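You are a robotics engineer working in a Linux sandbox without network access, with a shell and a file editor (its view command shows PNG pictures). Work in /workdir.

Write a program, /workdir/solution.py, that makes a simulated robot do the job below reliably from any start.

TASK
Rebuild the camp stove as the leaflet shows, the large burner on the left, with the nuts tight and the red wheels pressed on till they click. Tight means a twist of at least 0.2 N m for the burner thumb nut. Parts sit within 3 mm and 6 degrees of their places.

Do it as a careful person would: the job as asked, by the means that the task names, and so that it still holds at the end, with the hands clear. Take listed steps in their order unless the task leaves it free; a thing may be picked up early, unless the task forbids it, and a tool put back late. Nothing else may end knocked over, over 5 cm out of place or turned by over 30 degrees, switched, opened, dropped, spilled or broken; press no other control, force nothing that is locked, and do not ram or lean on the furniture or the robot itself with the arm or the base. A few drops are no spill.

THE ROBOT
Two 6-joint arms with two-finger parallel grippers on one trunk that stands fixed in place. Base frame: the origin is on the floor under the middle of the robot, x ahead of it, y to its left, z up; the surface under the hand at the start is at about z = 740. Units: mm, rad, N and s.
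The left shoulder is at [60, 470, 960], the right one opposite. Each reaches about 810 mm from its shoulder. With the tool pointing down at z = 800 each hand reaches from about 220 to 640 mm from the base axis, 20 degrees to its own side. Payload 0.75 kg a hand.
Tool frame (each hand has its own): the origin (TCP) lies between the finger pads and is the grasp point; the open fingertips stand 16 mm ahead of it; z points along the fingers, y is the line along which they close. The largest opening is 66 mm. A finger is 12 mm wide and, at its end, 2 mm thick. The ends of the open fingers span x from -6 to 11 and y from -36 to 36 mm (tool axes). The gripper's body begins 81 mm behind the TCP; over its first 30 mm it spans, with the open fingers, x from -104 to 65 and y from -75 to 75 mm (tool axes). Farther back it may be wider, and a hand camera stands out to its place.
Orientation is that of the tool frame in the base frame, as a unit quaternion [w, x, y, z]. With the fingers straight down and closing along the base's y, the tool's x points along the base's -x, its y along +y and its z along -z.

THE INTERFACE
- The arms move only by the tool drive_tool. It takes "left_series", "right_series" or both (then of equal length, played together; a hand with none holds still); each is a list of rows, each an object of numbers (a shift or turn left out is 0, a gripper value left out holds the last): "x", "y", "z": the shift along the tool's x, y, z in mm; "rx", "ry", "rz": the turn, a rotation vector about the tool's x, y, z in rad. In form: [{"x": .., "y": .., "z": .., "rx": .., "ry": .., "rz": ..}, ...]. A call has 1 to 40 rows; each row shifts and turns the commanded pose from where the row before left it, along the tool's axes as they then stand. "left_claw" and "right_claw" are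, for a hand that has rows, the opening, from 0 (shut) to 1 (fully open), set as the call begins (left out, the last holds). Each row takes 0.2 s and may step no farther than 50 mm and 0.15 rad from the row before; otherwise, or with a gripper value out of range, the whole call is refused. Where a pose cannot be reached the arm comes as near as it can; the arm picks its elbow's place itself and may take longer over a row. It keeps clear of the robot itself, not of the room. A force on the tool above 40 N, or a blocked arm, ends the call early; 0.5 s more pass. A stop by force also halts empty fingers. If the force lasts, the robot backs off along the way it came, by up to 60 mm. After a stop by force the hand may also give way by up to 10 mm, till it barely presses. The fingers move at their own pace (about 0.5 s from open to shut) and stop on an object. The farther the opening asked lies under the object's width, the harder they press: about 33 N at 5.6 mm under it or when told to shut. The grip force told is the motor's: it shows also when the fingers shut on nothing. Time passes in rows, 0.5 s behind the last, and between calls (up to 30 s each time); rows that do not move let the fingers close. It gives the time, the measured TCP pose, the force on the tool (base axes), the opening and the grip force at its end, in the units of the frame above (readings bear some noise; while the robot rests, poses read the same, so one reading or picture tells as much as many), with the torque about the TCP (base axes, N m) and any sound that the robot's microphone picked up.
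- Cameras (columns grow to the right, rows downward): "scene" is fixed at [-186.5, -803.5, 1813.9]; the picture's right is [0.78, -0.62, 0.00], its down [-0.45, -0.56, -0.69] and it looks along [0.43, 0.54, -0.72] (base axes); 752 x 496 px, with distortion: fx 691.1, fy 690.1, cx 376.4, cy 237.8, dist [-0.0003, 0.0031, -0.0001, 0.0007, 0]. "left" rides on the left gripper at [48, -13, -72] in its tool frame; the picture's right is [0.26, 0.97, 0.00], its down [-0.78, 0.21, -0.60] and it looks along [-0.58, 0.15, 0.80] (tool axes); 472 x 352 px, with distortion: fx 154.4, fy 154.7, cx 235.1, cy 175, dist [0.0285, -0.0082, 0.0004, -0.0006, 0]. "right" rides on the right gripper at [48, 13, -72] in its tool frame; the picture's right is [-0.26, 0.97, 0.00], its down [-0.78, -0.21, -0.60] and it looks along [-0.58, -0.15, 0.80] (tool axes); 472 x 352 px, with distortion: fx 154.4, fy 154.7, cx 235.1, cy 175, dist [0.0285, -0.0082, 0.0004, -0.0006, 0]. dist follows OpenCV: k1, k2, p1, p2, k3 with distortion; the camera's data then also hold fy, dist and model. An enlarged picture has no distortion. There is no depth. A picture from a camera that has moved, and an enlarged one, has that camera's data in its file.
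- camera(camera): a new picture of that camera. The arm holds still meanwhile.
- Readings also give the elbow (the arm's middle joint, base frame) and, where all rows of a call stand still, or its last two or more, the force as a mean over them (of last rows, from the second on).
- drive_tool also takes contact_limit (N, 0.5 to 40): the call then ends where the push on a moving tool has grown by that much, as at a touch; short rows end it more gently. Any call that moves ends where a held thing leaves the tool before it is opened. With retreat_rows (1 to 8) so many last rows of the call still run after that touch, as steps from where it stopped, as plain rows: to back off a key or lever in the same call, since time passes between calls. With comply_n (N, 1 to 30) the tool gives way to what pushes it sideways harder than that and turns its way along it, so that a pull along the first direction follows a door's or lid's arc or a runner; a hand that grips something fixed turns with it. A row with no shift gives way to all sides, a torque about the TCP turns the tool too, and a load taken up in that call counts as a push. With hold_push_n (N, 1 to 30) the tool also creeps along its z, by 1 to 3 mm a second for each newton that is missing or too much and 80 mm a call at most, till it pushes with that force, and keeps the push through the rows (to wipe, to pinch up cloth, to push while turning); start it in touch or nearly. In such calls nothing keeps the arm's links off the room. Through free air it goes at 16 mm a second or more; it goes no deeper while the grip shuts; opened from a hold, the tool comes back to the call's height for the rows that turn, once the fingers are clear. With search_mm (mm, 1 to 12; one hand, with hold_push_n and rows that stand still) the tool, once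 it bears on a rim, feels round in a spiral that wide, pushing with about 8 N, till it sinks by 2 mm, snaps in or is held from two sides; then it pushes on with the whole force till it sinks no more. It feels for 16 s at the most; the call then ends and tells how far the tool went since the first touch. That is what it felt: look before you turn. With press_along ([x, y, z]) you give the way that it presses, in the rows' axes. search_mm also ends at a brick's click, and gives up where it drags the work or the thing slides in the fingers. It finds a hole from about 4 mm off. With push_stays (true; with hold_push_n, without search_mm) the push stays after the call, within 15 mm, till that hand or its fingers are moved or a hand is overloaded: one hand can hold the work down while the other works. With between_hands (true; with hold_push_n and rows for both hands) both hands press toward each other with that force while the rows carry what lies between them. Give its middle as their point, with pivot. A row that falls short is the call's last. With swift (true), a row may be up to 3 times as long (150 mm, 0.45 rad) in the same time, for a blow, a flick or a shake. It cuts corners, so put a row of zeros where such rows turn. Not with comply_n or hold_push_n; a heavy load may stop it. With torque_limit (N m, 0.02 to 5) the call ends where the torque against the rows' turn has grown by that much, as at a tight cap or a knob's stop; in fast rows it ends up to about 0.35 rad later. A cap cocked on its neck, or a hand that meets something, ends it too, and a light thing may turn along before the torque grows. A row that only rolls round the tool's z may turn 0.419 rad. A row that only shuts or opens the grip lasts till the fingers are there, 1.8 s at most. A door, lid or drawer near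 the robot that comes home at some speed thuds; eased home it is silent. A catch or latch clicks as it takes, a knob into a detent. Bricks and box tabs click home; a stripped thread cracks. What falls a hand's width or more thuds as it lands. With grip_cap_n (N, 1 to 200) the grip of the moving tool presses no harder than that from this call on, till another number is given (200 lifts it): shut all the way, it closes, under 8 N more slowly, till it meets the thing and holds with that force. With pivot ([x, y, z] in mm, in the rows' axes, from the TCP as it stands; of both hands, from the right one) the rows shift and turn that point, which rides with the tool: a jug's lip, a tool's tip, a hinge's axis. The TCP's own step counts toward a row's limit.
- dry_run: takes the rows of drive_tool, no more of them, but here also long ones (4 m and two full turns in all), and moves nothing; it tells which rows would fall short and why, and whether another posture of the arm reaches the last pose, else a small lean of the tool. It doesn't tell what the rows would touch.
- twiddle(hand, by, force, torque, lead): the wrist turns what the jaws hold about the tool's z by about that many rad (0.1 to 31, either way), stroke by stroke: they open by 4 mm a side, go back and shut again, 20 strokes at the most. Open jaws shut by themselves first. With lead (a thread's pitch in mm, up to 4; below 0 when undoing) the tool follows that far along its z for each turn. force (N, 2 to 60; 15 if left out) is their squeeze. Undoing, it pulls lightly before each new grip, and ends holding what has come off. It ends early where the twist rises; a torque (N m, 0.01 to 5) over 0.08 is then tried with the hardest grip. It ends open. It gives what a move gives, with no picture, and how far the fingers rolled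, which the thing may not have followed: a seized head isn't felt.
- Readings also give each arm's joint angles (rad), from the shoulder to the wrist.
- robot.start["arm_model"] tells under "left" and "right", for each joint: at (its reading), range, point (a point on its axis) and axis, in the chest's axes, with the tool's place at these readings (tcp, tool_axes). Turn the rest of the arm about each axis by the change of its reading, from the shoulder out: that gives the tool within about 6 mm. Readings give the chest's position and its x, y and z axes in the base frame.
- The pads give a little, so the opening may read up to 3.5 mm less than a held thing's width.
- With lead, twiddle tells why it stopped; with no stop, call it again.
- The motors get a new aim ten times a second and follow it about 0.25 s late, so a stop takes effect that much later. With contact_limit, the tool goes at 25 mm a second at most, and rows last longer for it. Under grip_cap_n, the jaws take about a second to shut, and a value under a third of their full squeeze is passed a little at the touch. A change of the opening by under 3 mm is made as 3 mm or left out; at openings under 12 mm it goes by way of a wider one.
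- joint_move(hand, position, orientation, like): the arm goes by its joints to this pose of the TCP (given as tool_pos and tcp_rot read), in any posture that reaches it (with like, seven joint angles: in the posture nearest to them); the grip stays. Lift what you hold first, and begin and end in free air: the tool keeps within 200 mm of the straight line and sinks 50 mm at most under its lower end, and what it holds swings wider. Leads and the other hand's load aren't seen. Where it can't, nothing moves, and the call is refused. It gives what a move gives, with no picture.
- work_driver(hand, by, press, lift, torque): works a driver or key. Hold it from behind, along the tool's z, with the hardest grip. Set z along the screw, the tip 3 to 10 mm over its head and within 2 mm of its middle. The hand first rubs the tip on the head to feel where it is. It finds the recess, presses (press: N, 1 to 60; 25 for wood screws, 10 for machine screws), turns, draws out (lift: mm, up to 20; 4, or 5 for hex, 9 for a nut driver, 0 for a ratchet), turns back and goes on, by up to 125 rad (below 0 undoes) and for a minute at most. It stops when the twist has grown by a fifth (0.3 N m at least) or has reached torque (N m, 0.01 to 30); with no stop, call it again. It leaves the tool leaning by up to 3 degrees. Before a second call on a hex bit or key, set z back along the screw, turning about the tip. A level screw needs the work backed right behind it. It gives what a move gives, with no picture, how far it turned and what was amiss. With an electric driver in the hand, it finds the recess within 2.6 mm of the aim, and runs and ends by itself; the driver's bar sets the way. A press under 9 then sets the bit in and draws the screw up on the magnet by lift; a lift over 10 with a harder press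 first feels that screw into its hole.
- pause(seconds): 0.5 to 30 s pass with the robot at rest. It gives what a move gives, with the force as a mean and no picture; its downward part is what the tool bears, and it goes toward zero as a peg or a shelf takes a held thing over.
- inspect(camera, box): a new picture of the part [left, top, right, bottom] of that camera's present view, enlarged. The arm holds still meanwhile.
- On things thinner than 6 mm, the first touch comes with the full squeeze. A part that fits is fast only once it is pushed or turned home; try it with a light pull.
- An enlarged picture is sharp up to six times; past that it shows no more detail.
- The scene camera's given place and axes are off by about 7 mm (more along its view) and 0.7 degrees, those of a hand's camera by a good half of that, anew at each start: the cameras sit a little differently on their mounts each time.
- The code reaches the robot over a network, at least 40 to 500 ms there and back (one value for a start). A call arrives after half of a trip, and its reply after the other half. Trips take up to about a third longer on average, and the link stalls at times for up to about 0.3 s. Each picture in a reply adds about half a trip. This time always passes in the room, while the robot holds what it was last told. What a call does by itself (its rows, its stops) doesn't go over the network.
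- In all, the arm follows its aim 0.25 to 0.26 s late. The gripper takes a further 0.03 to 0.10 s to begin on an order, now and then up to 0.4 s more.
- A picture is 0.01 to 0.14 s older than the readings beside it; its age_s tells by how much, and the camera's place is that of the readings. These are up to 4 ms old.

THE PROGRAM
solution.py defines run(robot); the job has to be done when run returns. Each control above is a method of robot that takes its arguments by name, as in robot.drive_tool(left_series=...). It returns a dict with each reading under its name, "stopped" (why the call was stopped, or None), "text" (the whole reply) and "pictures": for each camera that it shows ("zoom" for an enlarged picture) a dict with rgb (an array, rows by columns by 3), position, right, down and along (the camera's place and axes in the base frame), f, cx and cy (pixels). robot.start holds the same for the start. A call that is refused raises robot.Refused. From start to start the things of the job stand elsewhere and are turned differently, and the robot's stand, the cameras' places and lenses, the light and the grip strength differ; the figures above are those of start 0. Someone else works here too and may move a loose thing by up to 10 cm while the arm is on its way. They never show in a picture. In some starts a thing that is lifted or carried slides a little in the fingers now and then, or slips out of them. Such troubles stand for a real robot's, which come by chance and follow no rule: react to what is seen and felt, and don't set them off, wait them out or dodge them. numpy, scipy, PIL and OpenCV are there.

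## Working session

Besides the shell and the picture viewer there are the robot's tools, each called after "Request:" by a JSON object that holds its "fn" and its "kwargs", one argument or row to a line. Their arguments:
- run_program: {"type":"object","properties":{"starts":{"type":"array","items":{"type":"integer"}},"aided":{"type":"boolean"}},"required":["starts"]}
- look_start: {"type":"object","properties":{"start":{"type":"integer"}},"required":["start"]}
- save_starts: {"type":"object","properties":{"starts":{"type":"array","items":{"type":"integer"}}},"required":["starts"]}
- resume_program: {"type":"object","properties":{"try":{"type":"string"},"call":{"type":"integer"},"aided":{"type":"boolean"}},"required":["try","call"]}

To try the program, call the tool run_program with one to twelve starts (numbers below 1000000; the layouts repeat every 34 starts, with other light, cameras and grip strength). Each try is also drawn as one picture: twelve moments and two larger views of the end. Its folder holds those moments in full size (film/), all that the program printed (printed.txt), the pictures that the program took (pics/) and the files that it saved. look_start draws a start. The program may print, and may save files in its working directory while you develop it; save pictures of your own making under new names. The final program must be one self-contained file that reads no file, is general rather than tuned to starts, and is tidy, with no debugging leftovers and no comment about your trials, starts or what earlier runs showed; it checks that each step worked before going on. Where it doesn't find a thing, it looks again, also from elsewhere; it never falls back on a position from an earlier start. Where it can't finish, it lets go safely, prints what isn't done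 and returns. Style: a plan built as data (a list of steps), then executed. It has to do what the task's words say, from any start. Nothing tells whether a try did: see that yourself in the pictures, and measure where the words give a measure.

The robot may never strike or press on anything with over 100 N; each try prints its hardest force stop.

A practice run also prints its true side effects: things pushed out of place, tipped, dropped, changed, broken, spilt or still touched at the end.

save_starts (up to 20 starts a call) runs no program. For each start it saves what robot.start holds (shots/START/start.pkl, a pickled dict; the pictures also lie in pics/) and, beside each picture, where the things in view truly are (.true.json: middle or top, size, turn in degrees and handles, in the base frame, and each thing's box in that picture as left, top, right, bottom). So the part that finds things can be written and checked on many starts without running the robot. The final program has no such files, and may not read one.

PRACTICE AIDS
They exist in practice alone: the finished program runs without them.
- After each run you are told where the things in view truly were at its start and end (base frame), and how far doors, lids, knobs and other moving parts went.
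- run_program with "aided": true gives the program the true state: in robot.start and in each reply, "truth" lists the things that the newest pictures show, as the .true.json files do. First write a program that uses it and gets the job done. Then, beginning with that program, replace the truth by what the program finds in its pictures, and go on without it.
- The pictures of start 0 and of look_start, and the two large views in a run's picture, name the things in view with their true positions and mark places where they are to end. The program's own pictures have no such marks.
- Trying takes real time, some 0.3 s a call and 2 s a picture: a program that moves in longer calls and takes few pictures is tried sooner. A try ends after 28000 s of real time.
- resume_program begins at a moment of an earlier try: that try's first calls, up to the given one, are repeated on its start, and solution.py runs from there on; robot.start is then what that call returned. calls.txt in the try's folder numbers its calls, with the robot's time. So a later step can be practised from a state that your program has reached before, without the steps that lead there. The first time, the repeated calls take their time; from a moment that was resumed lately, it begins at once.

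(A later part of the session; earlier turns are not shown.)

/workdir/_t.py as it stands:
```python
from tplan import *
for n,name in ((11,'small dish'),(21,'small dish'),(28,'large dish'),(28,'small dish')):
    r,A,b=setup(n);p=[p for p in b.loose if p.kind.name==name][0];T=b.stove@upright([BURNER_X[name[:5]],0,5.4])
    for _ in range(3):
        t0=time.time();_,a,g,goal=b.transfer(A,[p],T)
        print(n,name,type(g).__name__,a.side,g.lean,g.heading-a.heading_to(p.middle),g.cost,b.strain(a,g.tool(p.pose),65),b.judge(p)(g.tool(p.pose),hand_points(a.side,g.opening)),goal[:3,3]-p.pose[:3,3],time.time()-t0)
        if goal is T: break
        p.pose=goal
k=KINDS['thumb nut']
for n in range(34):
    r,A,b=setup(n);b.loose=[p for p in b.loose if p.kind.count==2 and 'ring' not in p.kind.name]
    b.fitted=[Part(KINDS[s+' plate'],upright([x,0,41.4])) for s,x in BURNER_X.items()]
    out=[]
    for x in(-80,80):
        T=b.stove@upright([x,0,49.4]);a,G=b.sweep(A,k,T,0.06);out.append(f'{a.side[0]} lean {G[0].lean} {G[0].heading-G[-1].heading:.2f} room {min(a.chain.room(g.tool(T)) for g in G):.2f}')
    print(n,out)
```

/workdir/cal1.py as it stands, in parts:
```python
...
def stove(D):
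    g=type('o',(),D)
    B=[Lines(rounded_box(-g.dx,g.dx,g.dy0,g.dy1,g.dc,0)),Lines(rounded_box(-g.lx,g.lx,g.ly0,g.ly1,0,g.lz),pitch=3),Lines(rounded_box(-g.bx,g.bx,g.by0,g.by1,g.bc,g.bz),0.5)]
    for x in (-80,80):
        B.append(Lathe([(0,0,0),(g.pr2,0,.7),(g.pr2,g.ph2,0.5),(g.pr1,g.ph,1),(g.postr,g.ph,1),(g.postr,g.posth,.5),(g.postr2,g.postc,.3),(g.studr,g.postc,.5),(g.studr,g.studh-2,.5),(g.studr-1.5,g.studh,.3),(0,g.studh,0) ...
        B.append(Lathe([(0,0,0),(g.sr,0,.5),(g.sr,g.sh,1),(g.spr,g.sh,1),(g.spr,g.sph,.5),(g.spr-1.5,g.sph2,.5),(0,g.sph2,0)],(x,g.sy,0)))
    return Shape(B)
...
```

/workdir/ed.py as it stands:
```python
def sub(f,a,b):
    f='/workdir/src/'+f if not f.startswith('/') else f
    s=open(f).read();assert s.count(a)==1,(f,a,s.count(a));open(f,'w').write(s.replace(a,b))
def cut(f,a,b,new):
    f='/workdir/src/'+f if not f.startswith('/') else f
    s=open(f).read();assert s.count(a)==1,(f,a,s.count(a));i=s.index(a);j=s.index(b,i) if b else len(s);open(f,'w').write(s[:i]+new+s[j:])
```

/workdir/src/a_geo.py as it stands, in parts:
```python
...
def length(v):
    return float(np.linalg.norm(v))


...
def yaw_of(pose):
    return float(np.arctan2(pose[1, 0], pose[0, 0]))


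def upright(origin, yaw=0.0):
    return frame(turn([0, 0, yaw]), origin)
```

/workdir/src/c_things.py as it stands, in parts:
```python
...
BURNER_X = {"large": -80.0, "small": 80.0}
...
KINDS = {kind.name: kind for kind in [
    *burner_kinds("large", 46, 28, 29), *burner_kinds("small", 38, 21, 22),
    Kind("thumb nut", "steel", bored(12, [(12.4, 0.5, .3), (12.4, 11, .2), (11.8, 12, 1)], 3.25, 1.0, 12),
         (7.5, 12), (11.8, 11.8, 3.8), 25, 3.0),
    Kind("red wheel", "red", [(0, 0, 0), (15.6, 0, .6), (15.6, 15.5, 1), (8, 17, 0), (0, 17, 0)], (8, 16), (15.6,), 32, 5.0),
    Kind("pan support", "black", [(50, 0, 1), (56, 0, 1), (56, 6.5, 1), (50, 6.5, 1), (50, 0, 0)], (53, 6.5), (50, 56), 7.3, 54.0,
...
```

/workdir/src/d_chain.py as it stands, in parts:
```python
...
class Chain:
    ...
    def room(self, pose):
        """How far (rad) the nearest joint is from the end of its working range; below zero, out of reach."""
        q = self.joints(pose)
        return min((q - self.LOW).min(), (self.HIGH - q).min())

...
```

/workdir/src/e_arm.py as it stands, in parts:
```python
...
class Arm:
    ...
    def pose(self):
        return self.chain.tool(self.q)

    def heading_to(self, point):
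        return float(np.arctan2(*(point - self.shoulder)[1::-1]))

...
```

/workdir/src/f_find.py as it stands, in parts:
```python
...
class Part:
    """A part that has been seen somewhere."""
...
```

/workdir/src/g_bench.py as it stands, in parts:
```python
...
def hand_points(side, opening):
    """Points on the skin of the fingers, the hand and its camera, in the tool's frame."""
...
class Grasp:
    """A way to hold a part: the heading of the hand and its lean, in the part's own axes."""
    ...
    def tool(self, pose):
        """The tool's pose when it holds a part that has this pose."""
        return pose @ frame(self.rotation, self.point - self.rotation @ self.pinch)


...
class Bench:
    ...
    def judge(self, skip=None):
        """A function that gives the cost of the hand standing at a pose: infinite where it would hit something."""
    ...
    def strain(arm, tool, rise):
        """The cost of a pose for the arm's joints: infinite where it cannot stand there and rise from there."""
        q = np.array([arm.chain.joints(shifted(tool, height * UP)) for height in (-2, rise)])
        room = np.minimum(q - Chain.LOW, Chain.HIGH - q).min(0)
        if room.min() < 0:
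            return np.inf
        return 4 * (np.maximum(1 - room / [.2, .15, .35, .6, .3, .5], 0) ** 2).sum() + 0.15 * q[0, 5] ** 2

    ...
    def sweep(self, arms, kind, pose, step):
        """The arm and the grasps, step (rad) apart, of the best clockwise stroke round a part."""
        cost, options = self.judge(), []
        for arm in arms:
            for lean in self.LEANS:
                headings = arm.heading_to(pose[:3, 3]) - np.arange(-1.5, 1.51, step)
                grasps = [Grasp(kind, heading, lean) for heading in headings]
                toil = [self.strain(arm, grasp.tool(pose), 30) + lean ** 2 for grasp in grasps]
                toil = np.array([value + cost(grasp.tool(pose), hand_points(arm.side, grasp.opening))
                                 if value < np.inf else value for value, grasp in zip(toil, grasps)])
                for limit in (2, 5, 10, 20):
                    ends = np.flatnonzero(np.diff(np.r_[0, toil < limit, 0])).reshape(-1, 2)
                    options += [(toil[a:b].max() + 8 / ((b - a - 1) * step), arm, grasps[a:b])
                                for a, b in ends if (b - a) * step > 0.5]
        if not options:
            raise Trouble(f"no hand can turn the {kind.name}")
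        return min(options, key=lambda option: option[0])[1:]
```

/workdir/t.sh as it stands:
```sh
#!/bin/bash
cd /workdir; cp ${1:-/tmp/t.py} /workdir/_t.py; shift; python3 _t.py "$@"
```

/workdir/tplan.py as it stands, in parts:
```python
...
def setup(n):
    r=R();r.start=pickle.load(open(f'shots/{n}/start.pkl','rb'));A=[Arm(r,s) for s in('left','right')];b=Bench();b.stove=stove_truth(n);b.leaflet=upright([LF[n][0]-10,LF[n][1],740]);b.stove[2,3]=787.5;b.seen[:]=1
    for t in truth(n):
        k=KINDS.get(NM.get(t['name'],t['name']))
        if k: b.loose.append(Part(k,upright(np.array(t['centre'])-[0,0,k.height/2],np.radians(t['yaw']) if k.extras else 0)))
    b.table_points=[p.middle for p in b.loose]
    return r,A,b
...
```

View /workdir/start0/pics/000_scene.png

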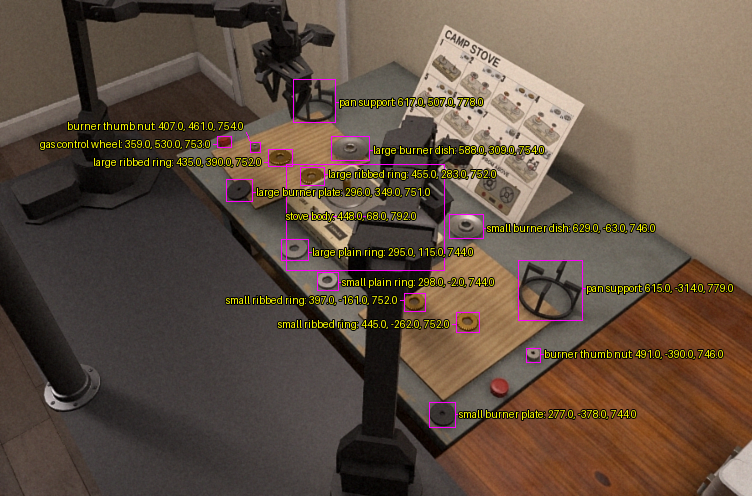

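```bash
cd /workdir; cat > /tmp/t.py <<'E'
from tplan import *
k=KINDS['thumb nut']
for n in range(34):
    r,A,b=setup(n);b.loose=[p for p in b.loose if p.kind.count==2 and 'ring' not in p.kind.name]
    b.fitted=[Part(KINDS[s+' plate'],upright([x,0,41.4])) for s,x in BURNER_X.items()]
    out=[]
    for x in(-80,80):
        T=b.stove@upright([x,0,49.4])
        try:
            a,G=b.sweep(A,k,T,0.06);out.append(f'{a.side[0]} d {length((T[:3,3]-a.shoulder)[:2]):.0f} lean {G[0].lean} {G[0].heading-G[-1].heading:.2f} room {min(a.chain.room(g.tool(T)) for g in G):.2f}')
        except Trouble: out.append(f'NONE {[length((T[:3,3]-a.shoulder)[:2]) for a in A]}')
    print(n,out)
E
./t.sh
```

```text
0 ['l d 514 lean 0.15 2.64 room 0.17', 'r d 611 lean 0.56 1.20 room 0.18']
1 ['r d 576 lean 0.0 1.08 room 0.18', 'r d 455 lean 0.0 1.08 room 0.18']
2 ['l d 561 lean 0.0 2.64 room 0.16', 'r d 583 lean 0.0 2.58 room 0.18']
3 ['l d 591 lean 0.56 1.38 room 0.17', 'r d 557 lean 0.0 2.64 room 0.19']
4 ['r d 598 lean 0.62 1.32 room 0.12', 'r d 497 lean 0.15 2.58 room 0.21']
5 ['l d 634 lean 0.62 1.02 room 0.16', 'r d 601 lean 0.5 1.26 room 0.19']
6 ['l d 582 lean 0.3 3.00 room 0.23', 'l d 701 lean 0.8 1.32 room 0.11']
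7 ['l d 591 lean 0.56 1.38 room 0.17', 'r d 556 lean 0.0 2.64 room 0.19']
8 ['l d 595 lean 0.56 1.32 room 0.18', 'r d 627 lean 0.62 1.08 room 0.16']
9 ['l d 590 lean 0.56 1.38 room 0.17', 'r d 556 lean 0.0 2.64 room 0.19']
10 ['NONE [743.3515210478893, 726.299476178647]', 'NONE [612.7605971432108, 630.4526007152101]']
11 ['l d 595 lean 0.56 1.32 room 0.18', 'r d 627 lean 0.62 1.08 room 0.16']
12 ['l d 611 lean 0.62 1.20 room 0.16', 'r d 501 lean 0.0 2.64 room 0.19']
13 ['r d 598 lean 0.62 1.32 room 0.12', 'r d 497 lean 0.15 2.58 room 0.21']
14 ['NONE [765.2119750225175, 726.1132504798594]', 'NONE [642.4921741088009, 617.0119342558248]']
15 ['r d 550 lean 0.0 1.08 room 0.20', 'r d 431 lean 0.0 1.08 room 0.20']
16 ['l d 661 lean 0.7 0.84 room 0.14', 'r d 566 lean 0.0 2.64 room 0.19']
17 ['l d 627 lean 0.62 1.08 room 0.16', 'r d 525 lean 0.0 2.64 room 0.19']
18 ['l d 556 lean 0.0 2.64 room 0.19', 'r d 590 lean 0.56 1.38 room 0.17']
19 ['l d 661 lean 0.7 0.84 room 0.14', 'r d 566 lean 0.0 2.64 room 0.19']
20 ['l d 627 lean 0.62 1.08 room 0.16', 'r d 595 lean 0.56 1.32 room 0.18']
21 ['l d 661 lean 0.7 0.84 room 0.14', 'r d 566 lean 0.0 2.64 room 0.19']
22 ['l d 554 lean 0.0 3.00 room 0.36', 'l d 679 lean 0.7 1.56 room 0.12']
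23 ['l d 591 lean 0.56 1.38 room 0.17', 'r d 556 lean 0.0 2.64 room 0.19']
24 ['l d 698 lean 0.8 0.66 room 0.08', 'r d 608 lean 0.5 1.20 room 0.18']
25 ['NONE [707.914548129638, 813.8000126087563]', 'l d 578 lean 0.0 1.08 room 0.20']
26 ['l d 544 lean 0.0 3.00 room 0.41', 'r d 649 lean 0.7 2.04 room 0.12']
27 ['r d 634 lean 0.62 1.02 room 0.16', 'r d 540 lean 0.0 2.64 room 0.19']
28 ['l d 590 lean 0.56 1.38 room 0.17', 'r d 557 lean 0.0 2.64 room 0.19']
29 ['l d 597 lean 0.56 2.76 room 0.18', 'l d 708 lean 0.8 1.20 room 0.11']
30 ['r d 491 lean 0.0 3.00 room 0.61', 'r d 613 lean 0.5 2.46 room 0.17']
31 ['NONE [719.1345823924493, 711.4027155379924]', 'r d 571 lean 0.0 1.32 room 0.20']
32 ['l d 590 lean 0.56 1.38 room 0.17', 'r d 556 lean 0.0 2.64 room 0.19']
33 ['NONE [691.3326331788038, 645.7136593177312]', 'r d 548 lean 0.0 1.14 room 0.19']
```

```bash
cd /workdir; cat > /tmp/t.py <<'E'
from tplan import *
k=KINDS['thumb nut']
for n,x in ((10,80),(10,-80),(14,-80),(25,-80),(33,-80)):
    r,A,b=setup(n);b.loose=[p for p in b.loose if p.kind.count==2 and 'ring' not in p.kind.name]
    b.fitted=[Part(KINDS[s+' plate'],upright([x,0,41.4])) for s,x in BURNER_X.items()]
    T=b.stove@upright([x,0,49.4]);print(n,x,T[:3,3],np.degrees(yaw_of(b.stove)),b.leaflet[:3,3])
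    cost=b.judge()
    for a in A:
      for lean in (0,.15,.3,.42,.5,.56,.62,.7,.8,.9,1.0):
        G=[Grasp(k,a.heading_to(T[:3,3])-h,lean) for h in np.arange(-1.2,1.21,0.15)]
        S=[b.strain(a,g.tool(T),30) for g in G]
        if min(S)<np.inf: print('  ',a.side[0],lean,' '.join('  .  ' if s==np.inf else f'{s:2.0f}/{min(cost(g.tool(T),hand_points(a.side,g.opening)),99):<2.0f}' for s,g in zip(S,G)))
E
./t.sh
```

```text
10 80 [466.64  11.7  836.9 ] 171.0 [755. -20. 740.]
10 -80 [624.67 -13.33 836.9 ] 171.0 [755. -20. 740.]
14 -80 [638.39 -30.92 836.9 ] 175.0 [821. -35. 740.]
25 -80 [654.73  85.61 836.9 ] 179.0 [793.  93. 740.]
33 -80 [534.76 -32.54 836.9 ] 176.0 [689. -20. 740.]
```

```bash
cd /workdir; cat > /tmp/e.py <<'E'
from ed import *
sub('g_bench.py','headings = arm.heading_to(pose[:3, 3]) - np.arange(-1.5, 1.51, step)','headings = arm.heading_to(pose[:3, 3]) - yaw_of(pose) - np.arange(-1.5, 1.51, step)')
E
cp /tmp/e.py _e.py; python3 _e.py; cat > /tmp/t.py <<'E'
from tplan import *
k=KINDS['thumb nut']
for n in range(34):
    r,A,b=setup(n);b.loose=[p for p in b.loose if p.kind.count==2 and 'ring' not in p.kind.name]
    b.fitted=[Part(KINDS[s+' plate'],upright([x,0,41.4])) for s,x in BURNER_X.items()]
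    out=[]
    for x in(-80,80):
        T=b.stove@upright([x,0,49.4])
        try:
            a,G=b.sweep(A,k,T,0.06);out.append(f'{a.side[0]} d {length((T[:3,3]-a.shoulder)[:2]):.0f} lean {G[0].lean} {G[0].heading-G[-1].heading:.2f} room {min(a.chain.room(g.tool(T)) for g in G):.2f}')
        except Trouble: out.append(f'NONE {[length((T[:3,3]-a.shoulder)[:2]) for a in A]}')
    print(n,round(np.degrees(yaw_of(b.stove))),out)
E
./t.sh
```

```text
0 -89 ['l d 514 lean 0.0 3.00 room 0.53', 'r d 611 lean 0.62 2.52 room 0.15']
1 180 ['r d 576 lean 0.15 3.00 room 0.28', 'r d 455 lean 0.0 3.00 room 0.72']
2 -92 ['l d 561 lean 0.0 3.00 room 0.33', 'r d 583 lean 0.3 3.00 room 0.22']
3 -90 ['l d 591 lean 0.56 2.88 room 0.18', 'r d 557 lean 0.0 3.00 room 0.35']
4 -90 ['r d 598 lean 0.56 2.76 room 0.17', 'r d 497 lean 0.0 3.00 room 0.59']
5 -90 ['l d 634 lean 0.62 2.16 room 0.17', 'r d 601 lean 0.42 2.64 room 0.19']
6 0 ['l d 582 lean 0.3 3.00 room 0.23', 'l d 701 lean 0.8 1.32 room 0.11']
7 -90 ['l d 591 lean 0.56 2.88 room 0.18', 'r d 556 lean 0.0 3.00 room 0.35']
8 -90 ['l d 595 lean 0.3 2.76 room 0.19', 'r d 627 lean 0.62 2.28 room 0.16']
9 -90 ['l d 590 lean 0.56 2.88 room 0.18', 'r d 556 lean 0.0 3.00 room 0.35']
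10 171 ['r d 726 lean 0.8 0.84 room 0.10', 'l d 613 lean 0.62 2.52 room 0.16']
11 -90 ['l d 595 lean 0.3 2.76 room 0.19', 'r d 627 lean 0.62 2.28 room 0.17']
12 -90 ['l d 611 lean 0.56 2.52 room 0.18', 'r d 501 lean 0.0 3.00 room 0.57']
13 -90 ['r d 598 lean 0.56 2.76 room 0.17', 'r d 497 lean 0.0 3.00 room 0.59']
14 175 ['r d 726 lean 0.8 0.84 room 0.10', 'r d 617 lean 0.56 2.40 room 0.18']
15 179 ['r d 550 lean 0.0 3.00 room 0.38', 'r d 431 lean 0.0 3.00 room 0.73']
16 -90 ['l d 661 lean 0.7 1.80 room 0.15', 'r d 566 lean 0.0 3.00 room 0.30']
17 -90 ['l d 627 lean 0.62 2.28 room 0.17', 'r d 525 lean 0.0 3.00 room 0.49']
18 -90 ['l d 556 lean 0.0 3.00 room 0.35', 'r d 590 lean 0.56 2.88 room 0.18']
19 -90 ['l d 661 lean 0.7 1.80 room 0.15', 'r d 566 lean 0.0 3.00 room 0.30']
20 -90 ['l d 627 lean 0.62 2.28 room 0.17', 'r d 595 lean 0.42 2.76 room 0.20']
21 -90 ['l d 661 lean 0.7 1.80 room 0.15', 'r d 566 lean 0.0 3.00 room 0.30']
22 -7 ['l d 554 lean 0.0 3.00 room 0.36', 'l d 679 lean 0.7 1.56 room 0.12']
23 -90 ['l d 591 lean 0.56 2.88 room 0.18', 'r d 556 lean 0.0 3.00 room 0.35']
24 -90 ['l d 698 lean 0.8 1.44 room 0.09', 'r d 608 lean 0.5 2.52 room 0.19']
25 179 ['l d 708 lean 0.8 1.20 room 0.12', 'l d 578 lean 0.15 3.00 room 0.26']
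26 -8 ['l d 544 lean 0.0 3.00 room 0.41', 'r d 649 lean 0.62 1.92 room 0.16']
27 -90 ['r d 634 lean 0.62 2.16 room 0.17', 'r d 540 lean 0.0 3.00 room 0.43']
28 -90 ['l d 590 lean 0.56 2.88 room 0.18', 'r d 557 lean 0.0 3.00 room 0.35']
29 0 ['l d 597 lean 0.56 2.76 room 0.18', 'l d 708 lean 0.8 1.20 room 0.11']
30 -5 ['r d 491 lean 0.0 3.00 room 0.61', 'r d 613 lean 0.62 2.52 room 0.16']
31 -165 ['r d 711 lean 0.8 1.08 room 0.13', 'r d 571 lean 0.0 3.00 room 0.27']
32 -90 ['l d 590 lean 0.56 2.88 room 0.18', 'r d 556 lean 0.0 3.00 room 0.35']
33 176 ['r d 646 lean 0.7 2.04 room 0.11', 'r d 548 lean 0.0 3.00 room 0.39']
```

```bash
cd /workdir; cat runs/021*/printed.txt | cut -c1-900 | tail -12; cat ex/e5.py; tail -30 runs/019*/printed.txt | cut -c1-220
```

```text
[4 852s]    settle [ 0.45 -0.3   0.91]
[6 855s] [1.4  0.53 2.54] 23.60 0.01 -3.60
[[-17, -16, -27, -34, -35, -37, -35, -31, -28, -32, -21, -17, -17, -10, -11, -6, -18, -22, -24, -32], [12, 17, 21, 27, 31, 29, 26, 23, 19, 20, 20, 12, 15, 12, 9, 10, 13, 19, 24, 29], [236, 232, 232, 236, 236, 236, 236, 236, 239, 239, 239, 239, 239, 236, 236, 236, 232, 232, 232, 236], [-10, -6, -6, -6, -2, 0, 1, 1, 3, 3, 4, 6, 6, 5, 4, 1, 1, 0, 2, 3], [5, 2, 2, 3, 4, 6, 6, 6, 6, 5, 4, 3, 2, 2, 3, 4, 4, 3, 4, 4], [-9, -8, -10, -9, -10, -10, -9, -9, -8, -6, -1, -2, 0, -1, 0, 1, 0, -1, -1, -2]]
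[29 880s]    settle [ 0.48 -0.09  1.22]
[31 884s] [ 0.2  -0.02 -0.46] 23.90 -0.00 1.34
[[-14, -11, -7, -8, -11, -22, -34, -33, -36, -38, -28, -27, -27, -24, -18, -19, -14, -6, -7, -12], [18, 15, 15, 16, 21, 22, 25, 27, 33, 30, 28, 21, 28, 22, 22, 18, 14, 12, 5, 13], [239, 236, 236, 236, 232, 232, 232, 236, 236, 236, 236, 236, 239, 239, 239, 239, 236, 236, 236, 236], [-5, 0, 0, 0, -1, 1, 1, 0, 1, -1, 2, 8, 7, 7, 7, 2, 0, -3, -3, -4], [3, 3, 3, 4, 5, 3, 3, 3, 4, 5, 3, 5, 6, 6, 6, 5, 6, 5, 5, 5], [5, 6, 6, 5, 4, 2, 0, 0, 0, 1, 0, 3, 2, 1, 0, -2, -1, -2, -3, -3]]
[54 909s]    settle [ 0.21 -0.13  1.02]
[56 912s] [1.3  0.35 2.24] 23.90 -0.03 -1.49
[[-26, -23, -24, -23, -15, -11, -8, -15, -29, -33, -38, -41, -37, -34, -29, -27, -20, -19, -17, -20], [20, 19, 19, 16, 14, 11, 10, 16, 25, 28, 26, 28, 29, 27, 24, 18, 17, 22, 14, 16], [239, 239, 239, 239, 236, 236, 236, 232, 232, 232, 236, 236, 236, 236, 236, 239, 239, 239, 239, 236], [-7, -10, -14, -9, -5, 1, 1, 0, -3, -1, 3, 6, 6, 6, 5, 6, 4, 6, 7, 11], [6, 5, 6, 5, 4, 4, 4, 5, 5, 5, 4, 6, 7, 6, 9, 9, 8, 6, 6, 7], [-20, -20, -17, -18, -17, -18, -17, -16, -16, -16, -16, -16, -14, -13, -11, -8, -4, -4, -5, -6]]

def brief(t):
    return [l for l in t.split('\n') if not l.startswith(('left','chest','right','clock'))]
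def run(robot):
    job=Job(robot);resumed(job)
    kind=KINDS['thumb nut'];seat=upright([80,0,49.4])
    arm=job.arms[1];nut=job.bench.stove@seat
    arm.rise(70);arm.jump(arm.pose);arm.learnt[:]=0
    h0=arm.heading_to(nut[:3,3])
    way=[Grasp(kind,h,0.0).tool(nut) for h in h0+np.arange(1.5,-1.51,-0.115)]
    pinch=Grasp(kind,0,0).pinch
    def height():
        view=arm.look(place(nut,kind.hull(22)))
        f=best_fit([fit([(view,kind.shape)],shifted(nut,z*UP),[1,1,3,.03,.03,.03],2) for z in (0,2.5,5)])
        say('   nut',f.score,step_between(nut,f.pose)*[1,1,1,57,57,57])
    arm.go(shifted(way[0],50*UP),opening=42);arm.settle(way[0],pinch,30,20);arm.go(way[0],pace=5)
    for k in range(15):
        a=arm.miss(way[0],pinch)
        if k%2==0: height()
        arm.grip(0);b=arm.miss(way[0],pinch);w=arm.opening;t0=arm.torque@arm.pose[:3,2]
        if k==10: checkpoint(job)
        if k<10:
            t=arm.follow(way[1:],free=False)
        else:
            t=''
            for i in range(1,len(way),3):
                t+=arm.follow(way[i:i+3],free=False);say('      ',arm.torque@arm.pose[:3,2],(arm.command-arm.q)[5]*1000,arm.opening,arm.force)
        say(k,a,b,w,t0,'|',arm.miss(way[-1],pinch),arm.opening,arm.force,arm.torque@arm.pose[:3,2],(arm.command-arm.q)[5]*1000,brief(t))
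        arm.grip(42)
        arm.follow(way[::-1][1:])
    arm.rise(60);height()
[80 775s]        -0.14 15.72 23.60 [ 2.7  4.8 -5.7]
[81 777s]        -0.18 17.78 23.60 [ 7.8  7.1 -3.6]
[82 778s]        -0.20 15.36 23.60 [13.3  9.8 -0.3]
[83 780s]        -0.23 19.01 23.60 [14.8  9.8 -1.4]
[84 782s]        -0.28 17.80 23.60 [13.4 11.  -1. ]
[85 784s]        -0.16 11.40 23.20 [11.   7.7 -3.6]
[86 785s]        -0.23 17.85 23.20 [-0.7 -3.4  3.4]
[86 785s] 12 [0.21 0.01 1.23] [ 0.42 -0.12  1.24] 23.60 -0.03 | [1.05 0.72 0.77] 23.20 [-0.7 -3.4  3.4] -0.23 17.85 []
[90 796s]        -0.30 20.31 23.20 [ 1.   1.3 -8.6]
[91 798s]        -0.26 26.72 23.60 [ 1.3  1.  -6.6]
[92 800s]        -0.31 21.13 23.60 [12.8 10.1 -2.1]
[93 802s]        -0.12 9.25 23.60 [12.2  9.6 -0.9]
[94 803s]        -0.23 21.74 23.90 [13.8 11.4 -1.7]
[95 805s]        -0.24 20.01 23.20 [12.1 10.2 -3.8]
[96 807s]        -0.16 13.92 23.60 [12.1 10.3 -2.4]
[97 808s]        -0.23 19.17 23.60 [13.4  9.6 -1.1]
[98 810s]        -0.13 12.08 23.60 [14.2  9.8  0. ]
[98 810s] 13 [ 0.96 -0.07 -0.17] [ 0.74  0.2  -0.17] 23.90 0.07 | [0.96 0.2  0.18] 23.60 [14.2  9.8  0. ] -0.13 12.08 []
[101 818s]    nut 0.71 [ 0.   -0.37  0.49 -0.2  -0.56  0.01]
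[103 821s]        -0.20 17.60 23.90 [ 9.9  8.8 -5.8]
[104 823s]        -0.26 15.23 23.60 [13.5 10.4 -3.2]
[105 825s]        -0.09 6.93 23.60 [12.9 10.6 -1.7]
[106 826s]        -0.13 12.55 23.90 [13.   9.  -4.2]
[107 828s]        -0.33 21.80 23.60 [13.5 11.8 -2.6]
[108 830s]        -0.08 12.30 23.60 [12.6 10.1 -4.6]
[109 832s]        -0.22 17.79 23.90 [ 8.9  7.8 -5.5]
[110 834s]        -0.21 21.06 23.20 [ 8.1  6.3 -4. ]
[111 835s]        -0.22 17.61 23.90 [-3.2 -4.5  3. ]
[111 835s] 14 [ 0.5  -0.86 -0.76] [-0.02 -0.33 -0.87] 23.20 -0.05 | [ 0.53 -0.03 -0.24] 23.90 [-3.2 -4.5  3. ] -0.22 17.61 []
[115 845s]    nut 0.63 [-0.28  0.32 -0.03 -0.27  0.32  0.03]
```

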